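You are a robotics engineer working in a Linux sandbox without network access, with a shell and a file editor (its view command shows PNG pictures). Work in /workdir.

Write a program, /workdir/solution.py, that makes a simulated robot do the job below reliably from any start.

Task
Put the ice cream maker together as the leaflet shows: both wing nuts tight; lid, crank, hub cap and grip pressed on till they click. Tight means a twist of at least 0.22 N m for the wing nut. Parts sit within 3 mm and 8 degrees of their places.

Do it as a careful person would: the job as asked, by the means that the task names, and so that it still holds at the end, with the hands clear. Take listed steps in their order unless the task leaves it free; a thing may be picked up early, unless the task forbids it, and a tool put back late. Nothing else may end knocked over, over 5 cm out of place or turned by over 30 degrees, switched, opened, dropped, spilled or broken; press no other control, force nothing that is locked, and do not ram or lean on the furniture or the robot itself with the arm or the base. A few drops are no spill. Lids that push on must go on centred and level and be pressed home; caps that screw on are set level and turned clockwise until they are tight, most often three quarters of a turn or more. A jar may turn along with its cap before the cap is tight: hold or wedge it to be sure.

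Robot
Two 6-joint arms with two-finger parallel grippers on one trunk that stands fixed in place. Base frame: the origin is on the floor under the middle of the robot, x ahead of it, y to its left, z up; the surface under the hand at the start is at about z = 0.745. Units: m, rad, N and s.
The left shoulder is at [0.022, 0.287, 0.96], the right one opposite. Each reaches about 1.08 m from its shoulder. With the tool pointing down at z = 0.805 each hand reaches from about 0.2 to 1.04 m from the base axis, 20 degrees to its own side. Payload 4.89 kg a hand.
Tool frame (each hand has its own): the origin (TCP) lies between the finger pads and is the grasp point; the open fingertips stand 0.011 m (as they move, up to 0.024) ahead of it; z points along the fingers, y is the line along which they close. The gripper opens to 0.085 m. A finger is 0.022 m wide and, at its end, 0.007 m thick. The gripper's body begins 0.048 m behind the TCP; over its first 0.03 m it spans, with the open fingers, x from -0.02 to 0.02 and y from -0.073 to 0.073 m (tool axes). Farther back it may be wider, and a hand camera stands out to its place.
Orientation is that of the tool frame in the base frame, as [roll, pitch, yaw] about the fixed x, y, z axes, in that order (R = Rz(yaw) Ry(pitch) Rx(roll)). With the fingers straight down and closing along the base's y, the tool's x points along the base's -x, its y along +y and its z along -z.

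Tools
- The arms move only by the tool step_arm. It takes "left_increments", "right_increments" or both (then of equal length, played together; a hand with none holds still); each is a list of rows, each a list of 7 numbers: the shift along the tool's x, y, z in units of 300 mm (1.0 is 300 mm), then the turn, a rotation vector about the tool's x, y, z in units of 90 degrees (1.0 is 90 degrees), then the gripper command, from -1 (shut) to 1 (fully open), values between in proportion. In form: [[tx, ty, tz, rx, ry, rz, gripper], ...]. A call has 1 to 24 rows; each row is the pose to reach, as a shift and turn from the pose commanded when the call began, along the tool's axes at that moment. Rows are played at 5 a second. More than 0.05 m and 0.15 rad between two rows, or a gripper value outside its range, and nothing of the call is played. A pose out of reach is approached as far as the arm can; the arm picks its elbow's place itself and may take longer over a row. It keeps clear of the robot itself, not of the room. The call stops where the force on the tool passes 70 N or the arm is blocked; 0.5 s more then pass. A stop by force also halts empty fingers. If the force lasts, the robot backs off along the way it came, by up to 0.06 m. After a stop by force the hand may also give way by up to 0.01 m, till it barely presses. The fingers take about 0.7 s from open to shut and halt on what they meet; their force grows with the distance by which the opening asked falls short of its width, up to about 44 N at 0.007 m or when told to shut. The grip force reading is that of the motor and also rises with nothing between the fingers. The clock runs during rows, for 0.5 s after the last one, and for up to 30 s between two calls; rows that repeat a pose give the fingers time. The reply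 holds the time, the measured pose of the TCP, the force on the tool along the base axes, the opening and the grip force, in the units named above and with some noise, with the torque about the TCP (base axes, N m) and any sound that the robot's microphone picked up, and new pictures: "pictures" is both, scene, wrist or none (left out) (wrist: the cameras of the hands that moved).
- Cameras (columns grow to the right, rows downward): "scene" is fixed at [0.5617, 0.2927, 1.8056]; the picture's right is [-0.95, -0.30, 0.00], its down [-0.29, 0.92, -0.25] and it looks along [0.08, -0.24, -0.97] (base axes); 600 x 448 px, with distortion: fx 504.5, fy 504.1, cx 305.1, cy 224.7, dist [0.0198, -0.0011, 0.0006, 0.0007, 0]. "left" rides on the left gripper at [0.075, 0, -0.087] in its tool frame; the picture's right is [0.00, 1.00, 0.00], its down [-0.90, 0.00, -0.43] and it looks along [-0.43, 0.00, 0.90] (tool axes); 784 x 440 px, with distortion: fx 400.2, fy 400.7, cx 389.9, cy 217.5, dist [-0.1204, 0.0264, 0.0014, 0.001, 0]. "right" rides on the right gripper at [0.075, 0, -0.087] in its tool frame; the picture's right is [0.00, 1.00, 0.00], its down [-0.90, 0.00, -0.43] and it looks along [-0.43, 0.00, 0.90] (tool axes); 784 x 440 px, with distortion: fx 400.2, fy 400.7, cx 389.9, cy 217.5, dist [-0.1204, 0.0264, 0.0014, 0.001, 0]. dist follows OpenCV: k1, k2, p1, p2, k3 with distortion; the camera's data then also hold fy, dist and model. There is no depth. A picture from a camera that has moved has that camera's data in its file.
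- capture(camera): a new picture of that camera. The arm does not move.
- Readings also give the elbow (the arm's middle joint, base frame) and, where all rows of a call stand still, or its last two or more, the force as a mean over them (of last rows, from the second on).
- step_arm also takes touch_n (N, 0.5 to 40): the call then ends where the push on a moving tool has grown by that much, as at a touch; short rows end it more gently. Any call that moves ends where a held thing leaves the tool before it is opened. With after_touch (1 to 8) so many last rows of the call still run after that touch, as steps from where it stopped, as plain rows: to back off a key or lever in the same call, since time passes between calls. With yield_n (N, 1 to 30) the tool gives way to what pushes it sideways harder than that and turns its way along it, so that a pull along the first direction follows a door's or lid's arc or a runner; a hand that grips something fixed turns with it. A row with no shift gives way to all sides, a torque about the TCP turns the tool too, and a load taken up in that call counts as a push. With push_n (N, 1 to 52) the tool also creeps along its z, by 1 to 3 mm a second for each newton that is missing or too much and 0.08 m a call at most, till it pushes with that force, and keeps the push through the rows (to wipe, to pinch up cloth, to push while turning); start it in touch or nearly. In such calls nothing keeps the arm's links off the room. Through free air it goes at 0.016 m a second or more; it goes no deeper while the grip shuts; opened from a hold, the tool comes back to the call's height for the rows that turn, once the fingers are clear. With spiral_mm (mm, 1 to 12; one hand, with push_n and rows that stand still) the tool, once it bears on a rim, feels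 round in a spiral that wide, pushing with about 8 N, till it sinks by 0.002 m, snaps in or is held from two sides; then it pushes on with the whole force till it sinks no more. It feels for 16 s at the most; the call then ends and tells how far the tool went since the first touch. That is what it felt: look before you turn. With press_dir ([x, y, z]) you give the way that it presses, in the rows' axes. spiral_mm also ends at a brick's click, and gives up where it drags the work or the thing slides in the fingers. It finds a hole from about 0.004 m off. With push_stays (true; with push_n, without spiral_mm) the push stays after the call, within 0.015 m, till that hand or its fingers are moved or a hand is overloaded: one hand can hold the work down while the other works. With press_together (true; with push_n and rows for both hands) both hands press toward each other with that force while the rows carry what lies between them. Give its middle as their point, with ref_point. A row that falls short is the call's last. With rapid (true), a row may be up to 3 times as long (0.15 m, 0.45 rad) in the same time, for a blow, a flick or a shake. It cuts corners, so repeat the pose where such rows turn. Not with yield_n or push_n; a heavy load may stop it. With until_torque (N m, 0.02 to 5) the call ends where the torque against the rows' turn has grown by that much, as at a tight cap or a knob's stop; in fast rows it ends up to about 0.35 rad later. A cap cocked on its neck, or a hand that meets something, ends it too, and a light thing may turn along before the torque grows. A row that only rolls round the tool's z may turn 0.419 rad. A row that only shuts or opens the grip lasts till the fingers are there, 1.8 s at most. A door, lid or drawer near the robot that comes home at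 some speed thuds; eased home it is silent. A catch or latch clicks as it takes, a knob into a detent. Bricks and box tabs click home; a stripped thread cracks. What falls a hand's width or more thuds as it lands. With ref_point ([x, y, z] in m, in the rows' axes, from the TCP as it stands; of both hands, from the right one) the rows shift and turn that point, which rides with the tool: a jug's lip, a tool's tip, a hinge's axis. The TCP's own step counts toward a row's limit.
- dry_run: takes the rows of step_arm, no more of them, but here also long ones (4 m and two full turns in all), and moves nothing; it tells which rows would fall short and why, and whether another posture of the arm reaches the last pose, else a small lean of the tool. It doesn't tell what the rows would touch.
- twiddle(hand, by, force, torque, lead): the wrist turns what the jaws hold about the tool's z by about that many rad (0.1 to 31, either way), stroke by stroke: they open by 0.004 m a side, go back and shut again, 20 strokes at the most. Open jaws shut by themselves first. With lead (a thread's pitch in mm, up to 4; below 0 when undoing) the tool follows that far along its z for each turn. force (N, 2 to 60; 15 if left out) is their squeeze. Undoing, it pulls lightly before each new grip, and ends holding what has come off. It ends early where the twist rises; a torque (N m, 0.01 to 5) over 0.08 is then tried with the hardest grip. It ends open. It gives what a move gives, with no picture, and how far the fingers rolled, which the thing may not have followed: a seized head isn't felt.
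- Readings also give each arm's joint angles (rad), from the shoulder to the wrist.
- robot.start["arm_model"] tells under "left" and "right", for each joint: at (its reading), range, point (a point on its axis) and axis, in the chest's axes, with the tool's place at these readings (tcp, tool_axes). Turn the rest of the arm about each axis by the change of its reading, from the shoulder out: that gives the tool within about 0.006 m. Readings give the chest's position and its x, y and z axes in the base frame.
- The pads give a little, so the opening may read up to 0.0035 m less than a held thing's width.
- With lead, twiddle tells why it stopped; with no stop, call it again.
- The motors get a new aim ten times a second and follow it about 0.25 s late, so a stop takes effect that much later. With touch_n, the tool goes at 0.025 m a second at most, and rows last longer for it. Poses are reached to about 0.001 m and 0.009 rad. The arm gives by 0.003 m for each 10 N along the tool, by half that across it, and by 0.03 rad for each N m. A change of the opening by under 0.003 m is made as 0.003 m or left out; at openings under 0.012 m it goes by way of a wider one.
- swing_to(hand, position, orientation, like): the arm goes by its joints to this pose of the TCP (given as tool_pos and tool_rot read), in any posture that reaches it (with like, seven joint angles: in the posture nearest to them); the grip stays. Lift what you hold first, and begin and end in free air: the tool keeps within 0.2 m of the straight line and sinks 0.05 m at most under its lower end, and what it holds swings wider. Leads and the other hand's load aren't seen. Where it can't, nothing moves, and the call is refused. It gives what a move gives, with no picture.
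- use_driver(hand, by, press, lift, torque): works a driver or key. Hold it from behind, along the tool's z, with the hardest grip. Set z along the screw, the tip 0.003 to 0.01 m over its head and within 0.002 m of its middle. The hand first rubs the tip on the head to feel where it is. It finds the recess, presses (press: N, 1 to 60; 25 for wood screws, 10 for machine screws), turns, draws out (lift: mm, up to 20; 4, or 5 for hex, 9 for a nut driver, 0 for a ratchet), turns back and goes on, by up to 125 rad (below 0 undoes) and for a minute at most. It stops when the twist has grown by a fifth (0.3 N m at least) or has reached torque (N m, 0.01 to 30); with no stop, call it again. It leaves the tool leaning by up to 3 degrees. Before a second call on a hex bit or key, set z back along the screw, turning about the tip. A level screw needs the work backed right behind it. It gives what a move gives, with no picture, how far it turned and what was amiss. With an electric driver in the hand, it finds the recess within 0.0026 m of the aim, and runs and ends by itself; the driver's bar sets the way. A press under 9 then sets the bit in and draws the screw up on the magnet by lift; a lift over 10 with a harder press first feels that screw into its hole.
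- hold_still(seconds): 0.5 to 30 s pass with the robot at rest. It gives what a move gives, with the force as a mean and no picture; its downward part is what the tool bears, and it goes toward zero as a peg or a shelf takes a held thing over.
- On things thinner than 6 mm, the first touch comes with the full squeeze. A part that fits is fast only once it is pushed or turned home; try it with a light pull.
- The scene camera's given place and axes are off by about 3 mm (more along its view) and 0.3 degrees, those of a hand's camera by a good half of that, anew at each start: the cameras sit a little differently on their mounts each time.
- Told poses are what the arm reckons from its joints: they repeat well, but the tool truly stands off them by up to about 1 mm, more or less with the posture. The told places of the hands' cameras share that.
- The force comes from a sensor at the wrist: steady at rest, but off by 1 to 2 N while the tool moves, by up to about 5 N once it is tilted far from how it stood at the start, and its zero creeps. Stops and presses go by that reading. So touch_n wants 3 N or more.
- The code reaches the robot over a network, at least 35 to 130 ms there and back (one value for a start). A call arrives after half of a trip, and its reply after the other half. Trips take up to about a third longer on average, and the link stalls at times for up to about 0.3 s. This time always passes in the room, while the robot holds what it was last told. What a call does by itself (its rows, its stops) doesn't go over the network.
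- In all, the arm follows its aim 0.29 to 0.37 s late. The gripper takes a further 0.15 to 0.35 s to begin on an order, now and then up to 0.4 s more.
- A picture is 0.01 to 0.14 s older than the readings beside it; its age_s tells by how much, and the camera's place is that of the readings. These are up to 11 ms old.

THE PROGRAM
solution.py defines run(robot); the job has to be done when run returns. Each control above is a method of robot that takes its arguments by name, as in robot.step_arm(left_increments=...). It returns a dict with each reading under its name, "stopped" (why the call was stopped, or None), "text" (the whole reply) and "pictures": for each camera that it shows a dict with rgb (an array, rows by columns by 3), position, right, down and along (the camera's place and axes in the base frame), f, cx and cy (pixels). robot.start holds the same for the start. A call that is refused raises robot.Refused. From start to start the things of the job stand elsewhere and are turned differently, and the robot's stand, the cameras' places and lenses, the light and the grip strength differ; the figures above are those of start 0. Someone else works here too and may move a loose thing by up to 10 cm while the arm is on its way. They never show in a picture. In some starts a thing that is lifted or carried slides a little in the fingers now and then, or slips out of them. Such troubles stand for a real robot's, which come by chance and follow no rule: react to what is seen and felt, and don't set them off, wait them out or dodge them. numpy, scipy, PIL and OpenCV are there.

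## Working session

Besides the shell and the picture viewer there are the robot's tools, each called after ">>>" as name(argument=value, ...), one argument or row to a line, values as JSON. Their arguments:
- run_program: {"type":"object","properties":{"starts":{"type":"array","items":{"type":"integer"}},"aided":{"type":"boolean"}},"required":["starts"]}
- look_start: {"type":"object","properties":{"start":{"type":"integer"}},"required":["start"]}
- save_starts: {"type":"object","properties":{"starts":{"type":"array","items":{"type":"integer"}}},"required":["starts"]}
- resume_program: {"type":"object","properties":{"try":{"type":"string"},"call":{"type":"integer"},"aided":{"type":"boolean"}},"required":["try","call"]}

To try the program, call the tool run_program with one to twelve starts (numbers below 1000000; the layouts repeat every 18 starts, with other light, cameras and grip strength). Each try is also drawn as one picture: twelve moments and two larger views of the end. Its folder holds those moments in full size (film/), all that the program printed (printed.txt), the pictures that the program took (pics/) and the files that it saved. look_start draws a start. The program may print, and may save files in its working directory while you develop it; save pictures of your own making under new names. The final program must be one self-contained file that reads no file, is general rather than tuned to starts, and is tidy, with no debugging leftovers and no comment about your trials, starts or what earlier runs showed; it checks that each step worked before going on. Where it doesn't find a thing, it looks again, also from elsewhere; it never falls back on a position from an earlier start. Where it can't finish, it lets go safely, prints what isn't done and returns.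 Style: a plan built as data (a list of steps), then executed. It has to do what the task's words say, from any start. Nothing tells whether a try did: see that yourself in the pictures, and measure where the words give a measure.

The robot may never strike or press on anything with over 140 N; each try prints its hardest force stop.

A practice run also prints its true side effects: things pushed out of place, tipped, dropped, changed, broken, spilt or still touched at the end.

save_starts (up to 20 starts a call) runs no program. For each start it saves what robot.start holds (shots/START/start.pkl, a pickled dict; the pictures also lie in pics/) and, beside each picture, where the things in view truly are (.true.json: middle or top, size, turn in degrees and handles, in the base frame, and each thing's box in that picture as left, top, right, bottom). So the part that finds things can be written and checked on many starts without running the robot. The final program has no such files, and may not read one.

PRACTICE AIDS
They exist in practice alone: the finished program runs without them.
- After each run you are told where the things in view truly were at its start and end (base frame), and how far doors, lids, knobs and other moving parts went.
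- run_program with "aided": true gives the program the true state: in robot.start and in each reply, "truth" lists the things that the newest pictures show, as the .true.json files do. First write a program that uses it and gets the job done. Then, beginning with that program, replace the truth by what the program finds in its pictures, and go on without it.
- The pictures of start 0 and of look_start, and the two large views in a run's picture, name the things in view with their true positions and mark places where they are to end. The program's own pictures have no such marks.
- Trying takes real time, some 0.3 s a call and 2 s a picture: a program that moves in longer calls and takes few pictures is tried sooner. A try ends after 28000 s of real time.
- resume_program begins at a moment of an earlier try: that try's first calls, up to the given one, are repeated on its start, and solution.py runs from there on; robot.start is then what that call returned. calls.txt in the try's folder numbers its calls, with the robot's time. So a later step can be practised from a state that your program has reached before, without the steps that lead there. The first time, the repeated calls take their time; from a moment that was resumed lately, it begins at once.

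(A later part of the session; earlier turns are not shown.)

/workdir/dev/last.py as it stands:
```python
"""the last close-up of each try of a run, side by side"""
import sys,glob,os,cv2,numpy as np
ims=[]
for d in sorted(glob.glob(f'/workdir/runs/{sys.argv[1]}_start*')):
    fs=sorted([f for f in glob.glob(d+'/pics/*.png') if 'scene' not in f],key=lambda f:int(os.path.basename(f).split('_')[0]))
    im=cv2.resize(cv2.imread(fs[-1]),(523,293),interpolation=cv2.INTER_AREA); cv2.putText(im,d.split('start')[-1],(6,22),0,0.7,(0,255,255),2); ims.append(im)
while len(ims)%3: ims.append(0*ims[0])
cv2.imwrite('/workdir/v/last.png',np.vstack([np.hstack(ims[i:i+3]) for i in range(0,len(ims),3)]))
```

>>> run_program(
  starts=[3013,3014,3015,3016,3017,3018,3019],
)

```text
start 3013: the program ran to its end; ended at 1435 s after 780 calls; force stops 0; side effects: none; picture: runs/041_start3013/film.png
truly, at the start (base frame, m): ice cream maker tub middle [0.72, -0.004, 0.826], turned 6.0 degrees; cream can middle [0.821, 0.309, 0.807], turned 70.0 degrees; dasher middle [0.735, 0.208, 0.841], turned -6.0 degrees; freezer bridge middle [0.837, -0.278, 0.769], turned -85.0 degrees; shaft bushing middle [0.622, 0.102, 0.755], turned 100.0 degrees; cream can lid middle [0.629, 0.294, 0.767], turned 45.0 degrees; wing nut middle [0.664, -0.185, 0.765], turned -24.0 degrees; wing nut middle [0.584, -0.272, 0.759], turned 24.0 degrees; freezer crank middle [0.574, -0.162, 0.757], turned -94.0 degrees; hub cap middle [0.778, -0.399, 0.764], turned -142.0 degrees; crank grip middle [0.724, -0.448, 0.758], turned 24.0 degrees; first ice cream maker parts board middle [0.704, 0.276, 0.756], turned -96.0 degrees; second ice cream maker parts board middle [0.738, -0.287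, 0.759], turned -85.0 degrees
truly, at the end (base frame, m): ice cream maker tub middle [0.72, -0.006, 0.826], turned 4.0 degrees; cream can middle [0.72, -0.006, 0.813], turned 41.0 degrees; freezer bridge middle [0.72, -0.007, 0.891], turned 4.0 degrees; shaft bushing middle [0.72, -0.007, 0.895], turned 0.0 degrees; cream can lid middle [0.72, -0.006, 0.87], turned 16.0 degrees; wing nut middle [0.626, -0.013, 0.907], turned 166.0 degrees; wing nut middle [0.814, 0.001, 0.907], turned 7.0 degrees; freezer crank middle [0.752, -0.006, 0.929], turned 3.0 degrees; hub cap middle [0.72, -0.007, 0.937], turned -110.0 degrees; crank grip middle [0.786, -0.004, 0.953], turned -167.0 degrees
truly, parts that move: brown carton right bottom flap turns from 90 (shut) to 0 (open) degrees: -0 at the start, -0 to -0 on the way, -0 at the end; brown carton back bottom flap turns from 90 (shut) to 0 (open) degrees: 0 at the start, 0 to 0 on the way, 0 at the end; brown carton back wall turns from 90 (shut) to 0 (open) degrees: 178 at the start, 178 to 178 on the way, 178 at the end
can: in its place
dasher: in its place
lid: clicked home
bridge: in its place
bushing: in its place
bridge: in its place
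first wing nut: the fingers met something on their way to the first wing nut
first wing nut: tight at 0.39 N m
second wing nut: tight at 0.46 N m
crank: clicked home
hub cap: clicked home
grip: clicked home
The ice cream maker is put together.

start 3014: the program ran to its end; ended at 1415 s after 700 calls; force stops 0; side effects: none; picture: runs/041_start3014/film.png
truly, at the start (base frame, m): ice cream maker tub middle [0.733, 0.045, 0.826], turned -88.0 degrees; cream can middle [0.75, 0.45, 0.807], turned -81.0 degrees; dasher middle [0.838, 0.276, 0.841], turned 90.0 degrees; freezer bridge middle [0.86, -0.179, 0.764], turned -53.0 degrees; shaft bushing middle [0.63, 0.279, 0.765], turned 3.0 degrees; cream can lid middle [0.594, 0.399, 0.767], turned -22.0 degrees; wing nut middle [0.636, -0.256, 0.765], turned 123.0 degrees; wing nut middle [0.699, -0.239, 0.765], turned 154.0 degrees; freezer crank middle [0.58, -0.155, 0.763], turned -25.0 degrees; hub cap middle [0.548, -0.326, 0.754], turned -93.0 degrees; crank grip middle [0.718, -0.425, 0.758], turned 53.0 degrees; first ice cream maker parts board middle [0.731, 0.374, 0.756], turned -77.0 degrees; second ice cream maker parts board middle [0.72, -0.24, 0.759], turned -90.0 degrees
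truly, at the end (base frame, m): ice cream maker tub middle [0.732, 0.045, 0.826], turned -88.0 degrees; cream can middle [0.732, 0.045, 0.813], turned -102.0 degrees; freezer bridge middle [0.732, 0.045, 0.891], turned 92.0 degrees; shaft bushing middle [0.733, 0.044, 0.895], turned -11.0 degrees; cream can lid middle [0.732, 0.045, 0.87], turned -37.0 degrees; wing nut middle [0.729, 0.139, 0.907], turned -163.0 degrees; wing nut middle [0.736, -0.048, 0.907], turned -179.0 degrees; freezer crank middle [0.734, 0.013, 0.929], turned -88.0 degrees; hub cap middle [0.732, 0.045, 0.937], turned 143.0 degrees; crank grip middle [0.735, -0.021, 0.953], turned 48.0 degrees; first ice cream maker parts board middle [0.731, 0.374, 0.756], turned -77.0 degrees
can: in its place
dasher: in its place
lid: clicked home
bridge: in its place
bushing: in its place
bridge: in its place
first wing nut: tight at 0.40 N m
second wing nut: tight at 0.42 N m
crank: clicked home
hub cap: clicked home
grip: clicked home
The ice cream maker is put together.

start 3015: the program ran to its end; ended at 1566 s after 805 calls; force stops 0; side effects: none; picture: runs/041_start3015/film.png
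truly, at the start (base frame, m): ice cream maker tub middle [0.74, 0.133, 0.826], turned 169.0 degrees; cream can middle [0.794, 0.467, 0.807], turned 33.0 degrees; dasher middle [1.042, 0.348, 0.764], turned -91.0 degrees; freezer bridge middle [0.926, -0.024, 0.756], turned 91.0 degrees; shaft bushing middle [0.753, 0.343, 0.765], turned 1.0 degrees; cream can lid middle [0.651, 0.496, 0.767], turned -166.0 degrees; wing nut middle [0.722, -0.009, 0.765], turned 3.0 degrees; wing nut middle [0.753, -0.129, 0.765], turned -93.0 degrees; freezer crank middle [0.632, -0.067, 0.763], turned -31.0 degrees; hub cap middle [0.745, -0.22, 0.764], turned 44.0 degrees; crank grip middle [0.854, -0.302, 0.758], turned -83.0 degrees; first ice cream maker parts board middle [0.769, 0.409, 0.756], turned -87.0 degrees; second ice cream maker parts board middle [0.77, -0.14, 0.759], turned -90.0 degrees
truly, at the end (base frame, m): ice cream maker tub middle [0.74, 0.132, 0.826], turned 166.0 degrees; cream can middle [0.741, 0.132, 0.813], turned 1.0 degrees; freezer bridge middle [0.74, 0.133, 0.891], turned 166.0 degrees; shaft bushing middle [0.741, 0.133, 0.895], turned -28.0 degrees; cream can lid middle [0.741, 0.132, 0.871], turned 143.0 degrees; wing nut middle [0.831, 0.11, 0.907], turned 152.0 degrees; wing nut middle [0.648, 0.155, 0.907], turned -165.0 degrees; freezer crank middle [0.71, 0.141, 0.929], turned 166.0 degrees; hub cap middle [0.741, 0.133, 0.937], turned 61.0 degrees; crank grip middle [0.677, 0.149, 0.953], turned -16.0 degrees; first ice cream maker parts board middle [0.769, 0.409, 0.756], turned -87.0 degrees
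can: in its place
dasher: in its place
lid: clicked home
bridge: in its place
bushing: in its place
bridge: in its place
first wing nut: tight at 0.38 N m
second wing nut: tight at 0.37 N m
crank: clicked home
hub cap: clicked home
grip: clicked home
The ice cream maker is put together.

start 3016: the program ran to its end; ended at 1283 s after 688 calls; force stops 0; side effects: none; picture: runs/041_start3016/film.png
truly, at the start (base frame, m): ice cream maker tub middle [0.611, -0.081, 0.826], turned 5.0 degrees; cream can middle [0.746, 0.296, 0.807], turned 89.0 degrees; dasher middle [0.679, 0.093, 0.841], turned 62.0 degrees; freezer bridge middle [0.72, -0.34, 0.769], turned -90.0 degrees; shaft bushing middle [0.584, 0.12, 0.765], turned 147.0 degrees; cream can lid middle [0.638, 0.229, 0.767], turned -152.0 degrees; wing nut middle [0.608, -0.282, 0.765], turned -159.0 degrees; wing nut middle [0.488, -0.359, 0.765], turned 49.0 degrees; freezer crank middle [0.54, -0.288, 0.777], turned -90.0 degrees; hub cap middle [0.635, -0.471, 0.764], turned -111.0 degrees; crank grip middle [0.851, -0.423, 0.758], turned -16.0 degrees; first ice cream maker parts board middle [0.615, 0.206, 0.756], turned -88.0 degrees; second ice cream maker parts board middle [0.62, -0.34, 0.759], turned -90.0 degrees
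truly, at the end (base frame, m): ice cream maker tub middle [0.611, -0.083, 0.826], turned 2.0 degrees; cream can middle [0.611, -0.084, 0.813], turned 63.0 degrees; freezer bridge middle [0.611, -0.083, 0.891], turned 2.0 degrees; shaft bushing middle [0.61, -0.083, 0.895], turned 137.0 degrees; cream can lid middle [0.611, -0.084, 0.87], turned 175.0 degrees; wing nut middle [0.517, -0.087, 0.907], turned -179.0 degrees; wing nut middle [0.705, -0.079, 0.907], turned 5.0 degrees; freezer crank middle [0.642, -0.081, 0.929], turned 4.0 degrees; hub cap middle [0.61, -0.083, 0.937], turned -74.0 degrees; crank grip middle [0.676, -0.078, 0.953], turned 31.0 degrees; second ice cream maker parts board middle [0.619, -0.34, 0.759], turned -90.0 degrees
can: in its place
dasher: in its place
lid: clicked home
bridge: in its place
bushing: in its place
bridge: in its place
first wing nut: tight at 0.38 N m
second wing nut: tight at 0.43 N m
crank: clicked home
hub cap: clicked home
grip: the grip has moved
grip: clicked home
The ice cream maker is put together.

start 3017: the program ran to its end; ended at 1635 s after 826 calls; force stops 0; side effects: none; picture: runs/041_start3017/film.png
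truly, at the start (base frame, m): ice cream maker tub middle [0.768, 0.031, 0.826], turned -98.0 degrees; cream can middle [0.898, 0.399, 0.807], turned -53.0 degrees; dasher middle [0.907, 0.266, 0.841], turned -144.0 degrees; freezer bridge middle [0.928, -0.219, 0.757], turned -84.0 degrees; shaft bushing middle [0.656, 0.223, 0.755], turned -113.0 degrees; cream can lid middle [0.715, 0.439, 0.767], turned -126.0 degrees; wing nut middle [0.784, -0.259, 0.765], turned -131.0 degrees; wing nut middle [0.754, -0.211, 0.765], turned -178.0 degrees; freezer crank middle [0.625, -0.116, 0.763], turned -97.0 degrees; hub cap middle [0.626, -0.387, 0.754], turned -147.0 degrees; crank grip middle [0.695, -0.353, 0.768], turned -5.0 degrees; second ice cream maker parts board middle [0.77, -0.24, 0.759], turned -90.0 degrees; first ice cream maker parts board middle [0.801, 0.327, 0.756], turned -87.0 degrees
truly, at the end (base frame, m): ice cream maker tub middle [0.768, 0.03, 0.826], turned -99.0 degrees; cream can middle [0.767, 0.03, 0.813], turned -77.0 degrees; freezer bridge middle [0.769, 0.029, 0.891], turned -99.0 degrees; shaft bushing middle [0.768, 0.029, 0.895], turned -138.0 degrees; cream can lid middle [0.767, 0.03, 0.87], turned -159.0 degrees; wing nut middle [0.783, 0.123, 0.907], turned -37.0 degrees; wing nut middle [0.753, -0.063, 0.907], turned -173.0 degrees; freezer crank middle [0.764, -0.002, 0.929], turned -98.0 degrees; hub cap middle [0.768, 0.03, 0.937], turned -167.0 degrees; crank grip middle [0.759, -0.036, 0.953], turned 100.0 degrees
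truly, parts that move: brown carton right bottom flap turns from 90 (shut) to 0 (open) degrees: -0 at the start, -0 to -0 on the way, -0 at the end; brown carton back bottom flap turns from 90 (shut) to 0 (open) degrees: 0 at the start, 0 to 0 on the way, 0 at the end
can: the can slipped out of the fingers
can: the can slipped out of the fingers
can: in its place
dasher: in its place
lid: clicked home
bridge: the bridge slipped out of the fingers
bridge: in its place
bushing: in its place
bridge: in its place
first wing nut: tight at 0.35 N m
second wing nut: tight at 0.45 N m
crank: clicked home
hub cap: clicked home
grip: the grip slipped out of the fingers
grip: clicked home
The ice cream maker is put together.

start 3018: the program ran to its end; ended at 1206 s after 606 calls; force stops 0; side effects: none; picture: runs/041_start3018/film.png
truly, at the start (base frame, m): ice cream maker tub middle [0.663, 0.099, 0.826], turned 113.0 degrees; cream can middle [0.74, 0.46, 0.807], turned -90.0 degrees; dasher middle [0.764, 0.298, 0.841], turned -139.0 degrees; freezer bridge middle [0.77, -0.19, 0.769], turned -90.0 degrees; shaft bushing middle [0.819, 0.46, 0.755], turned -69.0 degrees; cream can lid middle [0.623, 0.418, 0.767], turned 83.0 degrees; wing nut middle [0.662, -0.075, 0.765], turned -158.0 degrees; wing nut middle [0.645, -0.145, 0.765], turned 154.0 degrees; freezer crank middle [0.59, -0.138, 0.777], turned -90.0 degrees; hub cap middle [0.825, -0.234, 0.754], turned -64.0 degrees; crank grip middle [0.559, -0.253, 0.768], turned 37.0 degrees; first ice cream maker parts board middle [0.67, 0.39, 0.756], turned -90.0 degrees; second ice cream maker parts board middle [0.67, -0.19, 0.759], turned -90.0 degrees
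truly, at the end (base frame, m): ice cream maker tub middle [0.663, 0.098, 0.826], turned 112.0 degrees; cream can middle [0.664, 0.098, 0.813], turned -124.0 degrees; freezer bridge middle [0.663, 0.097, 0.891], turned -68.0 degrees; shaft bushing middle [0.664, 0.098, 0.895], turned -113.0 degrees; cream can lid middle [0.664, 0.098, 0.87], turned 43.0 degrees; wing nut middle [0.629, 0.185, 0.907], turned -158.0 degrees; wing nut middle [0.698, 0.011, 0.907], turned -171.0 degrees; freezer crank middle [0.652, 0.127, 0.929], turned 111.0 degrees; hub cap middle [0.664, 0.097, 0.937], turned -25.0 degrees; crank grip middle [0.64, 0.159, 0.953], turned -154.0 degrees; first ice cream maker parts board middle [0.67, 0.39, 0.756], turned -90.0 degrees
can: in its place
dasher: in its place
lid: clicked home
bridge: in its place
bushing: in its place
bridge: in its place
first wing nut: tight at 0.42 N m
second wing nut: tight at 0.38 N m
crank: clicked home
hub cap: clicked home
grip: clicked home
The ice cream maker is put together.

start 3019: the program ran to its end; ended at 1393 s after 725 calls; force stops 0; side effects: none; picture: runs/041_start3019/film.png
truly, at the start (base frame, m): ice cream maker tub middle [0.712, -0.012, 0.826], turned 175.0 degrees; cream can middle [0.714, 0.382, 0.807], turned 92.0 degrees; dasher middle [0.765, 0.162, 0.841], turned -178.0 degrees; freezer bridge middle [0.886, -0.302, 0.751], turned -90.0 degrees; shaft bushing middle [0.846, 0.23, 0.755], turned 144.0 degrees; cream can lid middle [0.581, 0.338, 0.767], turned -120.0 degrees; wing nut middle [0.65, -0.145, 0.759], turned -113.0 degrees; wing nut middle [0.561, -0.213, 0.754], turned -128.0 degrees; freezer crank middle [0.64, -0.238, 0.777], turned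 -90.0 degrees; hub cap middle [0.774, -0.4, 0.764], turned 102.0 degrees; crank grip middle [0.716, -0.338, 0.768], turned 107.0 degrees; second ice cream maker parts board middle [0.72, -0.29, 0.759], turned -90.0 degrees; first ice cream maker parts board middle [0.691, 0.278, 0.756], turned -84.0 degrees
truly, at the end (base frame, m): ice cream maker tub middle [0.711, -0.012, 0.826], turned 174.0 degrees; cream can middle [0.713, -0.012, 0.813], turned 62.0 degrees; dasher middle [0.712, -0.011, 0.851], turned 173.0 degrees; freezer bridge middle [0.712, -0.012, 0.891], turned -6.0 degrees; shaft bushing middle [0.712, -0.012, 0.895], turned 134.0 degrees; cream can lid middle [0.713, -0.012, 0.87], turned -153.0 degrees; wing nut middle [0.805, -0.022, 0.907], turned 10.0 degrees; wing nut middle [0.618, -0.002, 0.907], turned -172.0 degrees; freezer crank middle [0.68, -0.007, 0.929], turned 173.0 degrees; hub cap middle [0.712, -0.011, 0.937], turned 135.0 degrees; crank grip middle [0.647, -0.003, 0.953], turned 163.0 degrees
truly, parts that move: brown carton back bottom flap turns from 90 (shut) to 0 (open) degrees: 0 at the start, 0 to 0 on the way, 0 at the end
can: in its place
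dasher: in its place
lid: clicked home
bridge: the fingers didn't close on the bridge as they should
bridge: in its place
bushing: in its place
bridge: in its place
first wing nut: tight at 0.41 N m
second wing nut: tight at 0.44 N m
crank: clicked home
hub cap: clicked home
grip: clicked home
The ice cream maker is put together.
```

```bash
cd /workdir; md5sum solution.py dev/solution_040.py; python dev/last.py 041; grep -h "slipped" runs/040_*/printed.txt runs/041_*/printed.txt | sort | uniq -c; grep -hE "tight at" runs/040_*/printed.txt runs/041_*/printed.txt | awk '{print $(NF-2)}' | sort -n | sed -n '1p;$p'; grep -hvE "in its place|clicked home|tight at|put together|slipped" runs/040_*/printed.txt runs/041_*/printed.txt; echo ---; grep -ciE "thud" runs/040_*/calls.txt runs/041_*/calls.txt; echo ---; grep -nE "open\(|pickle|truth|import |sleep|imwrite|TODO|start [0-9]" solution.py; awk 'length>120' solution.py | wc -l
```

```text
c1dc4652a3b45b7ecc2b7e052fa9afea  solution.py
c1dc4652a3b45b7ecc2b7e052fa9afea  dev/solution_040.py
      1 bridge: the bridge slipped out of the fingers
      6 can: the can slipped out of the fingers
      1 grip: the grip slipped out of the fingers
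0.35
0.46
first wing nut: the fingers met something on their way to the first wing nut
grip: the grip has moved
bridge: the fingers didn't close on the bridge as they should
---
runs/040_start2031/calls.txt:0
runs/040_start3007/calls.txt:0
runs/040_start3009/calls.txt:0
runs/040_start3010/calls.txt:0
runs/040_start3011/calls.txt:0
runs/040_start3012/calls.txt:0
runs/041_start3013/calls.txt:0
runs/041_start3014/calls.txt:0
runs/041_start3015/calls.txt:0
runs/041_start3016/calls.txt:0
runs/041_start3017/calls.txt:0
runs/041_start3018/calls.txt:0
runs/041_start3019/calls.txt:0
---
8:import contextlib
9:import copy
10:import functools
11:import itertools
12:from dataclasses import dataclass, replace
14:import cv2
15:import numpy as np
16:from scipy.ndimage import maximum_filter1d
17:from scipy.spatial import ConvexHull
18:from scipy.spatial.transform import Rotation
0
```

View /workdir/v/last.png

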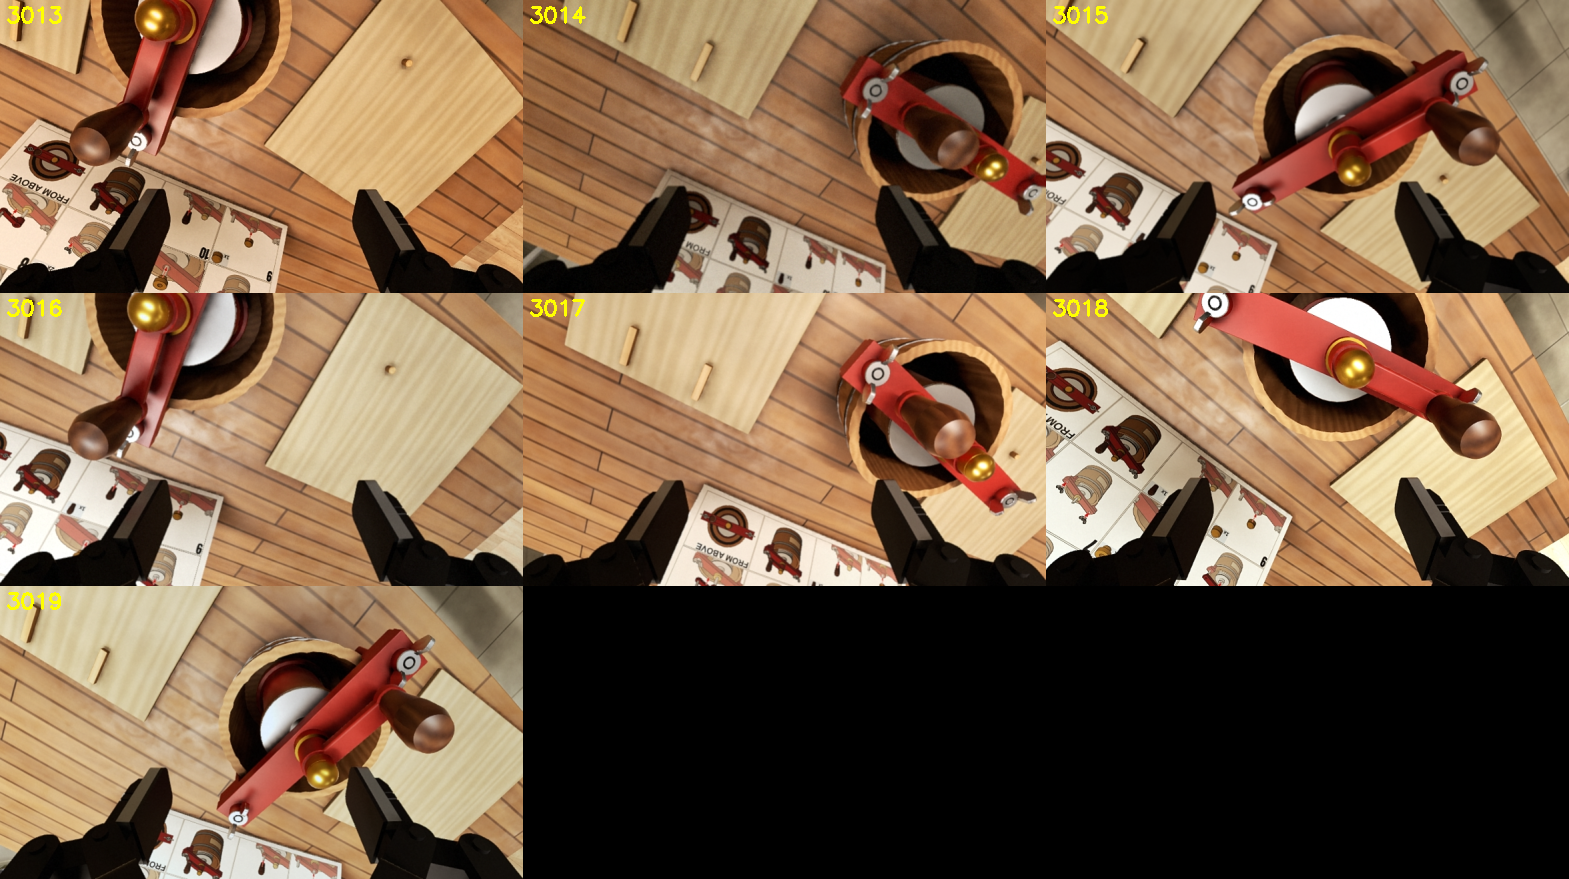

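```bash
cd /workdir; for d in runs/*/; do if [ ! -f $d/log.txt ] && [ -f $d/printed.txt ]; then echo "$(basename $d) | $(tail -n1 $d/printed.txt | cut -c1-110)"; fi; done; echo; ls runs | cut -c1-3 | uniq -c | tr '\n' ' '
```

```text
004_start15 | left t 14.4 err [ 0.0006 -0.0012 -0.0003] [-0.0007  0.0058  0.0017] F [-1.5, -1.1, 0.2] q [0.295, 0.909, 0.0, 
005_start2 | right t 84.1 err [-0.0008  0.0005  0.0004] [0.0056 0.005  0.0036] F [-0.5, 0.3, -1.1] q [-0.045, 0.274, 0.0, 1
006_start10 | grip -0.4 0.0256 0.0 61.5
007_start10 | left t 32.3 err [-0.0001  0.0002 -0.0007] [ 0.0023  0.0059 -0.0013] F [1.3, -0.8, -1.0] q [-0.089, 0.29, 0.0, 
008_start5 | lid down   t=132.3 p=[0.6974, 0.0945, 0.904] F=[-0.8, 0.1, 1.4] M=[0.02, -0.11, 0.03] w=0.0276 g=49.0 stopped 
009_start5 |    TRUTH nut [([0.701, -0.138, 0.765], -177.0, 0, [0.755, 0.775]), ([0.776, -0.061, 0.765], -85.0, 0, [0.755, 
010_start5 |    TRUTH grip [([0.738, -0.412, 0.758], 134.0, 87, [0.741, 0.774])]
011_start24 | KeyError: 'ice cream maker leaflet'
011_start25 | KeyError: 'ice cream maker leaflet'
011_start26 | KeyError: 'ice cream maker leaflet'
011_start27 | KeyError: 'ice cream maker leaflet'
012_start18 | crank grip 91.1 [[-0.04, -0.11, 0.15], [-0.03, -0.01, 0.19], [-0.08, 0.08, 0.15]]
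012_start19 | crank grip 102.3 [[-0.07, 0.09, 0.15], [-0.03, -0.0, 0.19], [-0.05, -0.1, 0.15]]
012_start20 | crank grip 98.2 [[-0.04, -0.1, 0.15], [-0.03, -0.0, 0.19], [-0.08, 0.08, 0.15]]
012_start21 | crank grip 95.2 [[-0.05, -0.1, 0.15], [-0.03, -0.0, 0.19], [-0.07, 0.09, 0.15]]
012_start22 | crank grip 106.5 [[-0.06, -0.1, 0.15], [-0.03, -0.0, 0.19], [-0.07, 0.09, 0.15]]
012_start23 | crank grip 99.2 [[-0.07, 0.09, 0.15], [-0.03, -0.0, 0.19], [-0.06, -0.1, 0.15]]
012_start24 | crank grip 110.7 [[-0.06, 0.1, 0.15], [-0.03, 0.0, 0.19], [-0.06, -0.09, 0.15]]
012_start25 | crank grip 97.0 [[-0.07, -0.09, 0.15], [-0.03, 0.0, 0.19], [-0.06, 0.1, 0.15]]
012_start26 | crank grip 95.5 [[-0.06, 0.1, 0.15], [-0.03, -0.0, 0.19], [-0.06, -0.1, 0.15]]
012_start27 | crank grip 102.1 [[-0.08, 0.09, 0.15], [-0.03, -0.0, 0.19], [-0.05, -0.11, 0.15]]
012_start28 | crank grip 104.0 [[-0.06, -0.09, 0.15], [-0.03, -0.0, 0.19], [-0.06, 0.1, 0.15]]
012_start29 | crank grip 107.4 [[-0.05, -0.1, 0.15], [-0.03, -0.0, 0.19], [-0.07, 0.09, 0.15]]
026_start0 |  back [ 0.8715 -0.4209  0.7836] [-0.4  0.5 -0.6]
027_start0 | up35 [ 871.4 -420.8  773.3] [-0.5  0.1 -0.8] 
032_start2016 | The ice cream maker is put together.
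032_start2017 | The ice cream maker is put together.
032_start2019 | The ice cream maker is put together.
032_start2021 | The ice cream maker is put together.
032_start2023 | The ice cream maker is put together.
032_start2025 | The ice cream maker is put together.
032_start2027 | The ice cream maker is put together.
033_start2018 | The ice cream maker is put together.
033_start2020 | The ice cream maker is put together.
033_start2022 | The ice cream maker is put together.
033_start2024 | Not done: dasher, lid, bridge, bushing, first wing nut, second wing nut, crank, hub cap, grip
033_start2026 | The ice cream maker is put together.
033_start2029 | The ice cream maker is put together.
033_start2030 | The ice cream maker is put together.
036_start2024 | The ice cream maker is put together.
036_start2028 | The ice cream maker is put together.
036_start2031 | The ice cream maker is put together.
036_start2032 | The ice cream maker is put together.
036_start2033 | The ice cream maker is put together.
036_start3006 | The ice cream maker is put together.
036_start3008 | The ice cream maker is put together.
037_start2031 | {'time_s': 1106.0, 'right_tool_pos': [0.6238, 0.1759, 0.9361], 'right_tool_rot': [-3.14, -0.002, -0.401], 'rig
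038_start2031 | {'time_s': 1110.6, 'right_tool_pos': [0.6227, 0.1761, 0.935], 'right_tool_rot': [3.141, -0.002, -2.059], 'righ
039_start2031 | {'time_s': 1112.2, 'right_tool_pos': [0.6236, 0.1756, 0.9675], 'right_tool_rot': [3.14, -0.004, -2.059], 'righ
040_start2031 | The ice cream maker is put together.
040_start3007 | The ice cream maker is put together.
040_start3009 | The ice cream maker is put together.
040_start3010 | The ice cream maker is put together.
040_start3011 | The ice cream maker is put together.
040_start3012 | The ice cream maker is put together.
041_start3013 | The ice cream maker is put together.
041_start3014 | The ice cream maker is put together.
041_start3015 | The ice cream maker is put together.
041_start3016 | The ice cream maker is put together.
041_start3017 | The ice cream maker is put together.
041_start3018 | The ice cream maker is put together.
041_start3019 | The ice cream maker is put together.

      1 002       1 004       1 005       1 006       1 007       1 008       1 009       1 010       4 011      12 012       6 013       9 014       9 015       4 016       2 017       6 018       6 019       5 020      12 021       7 022       7 023       7 024       7 025       1 026       1 027       7 028       7 029       4 030       7 031       7 032       7 033       7 036       1 037       1 038       1 039       6 040       7 041 
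```

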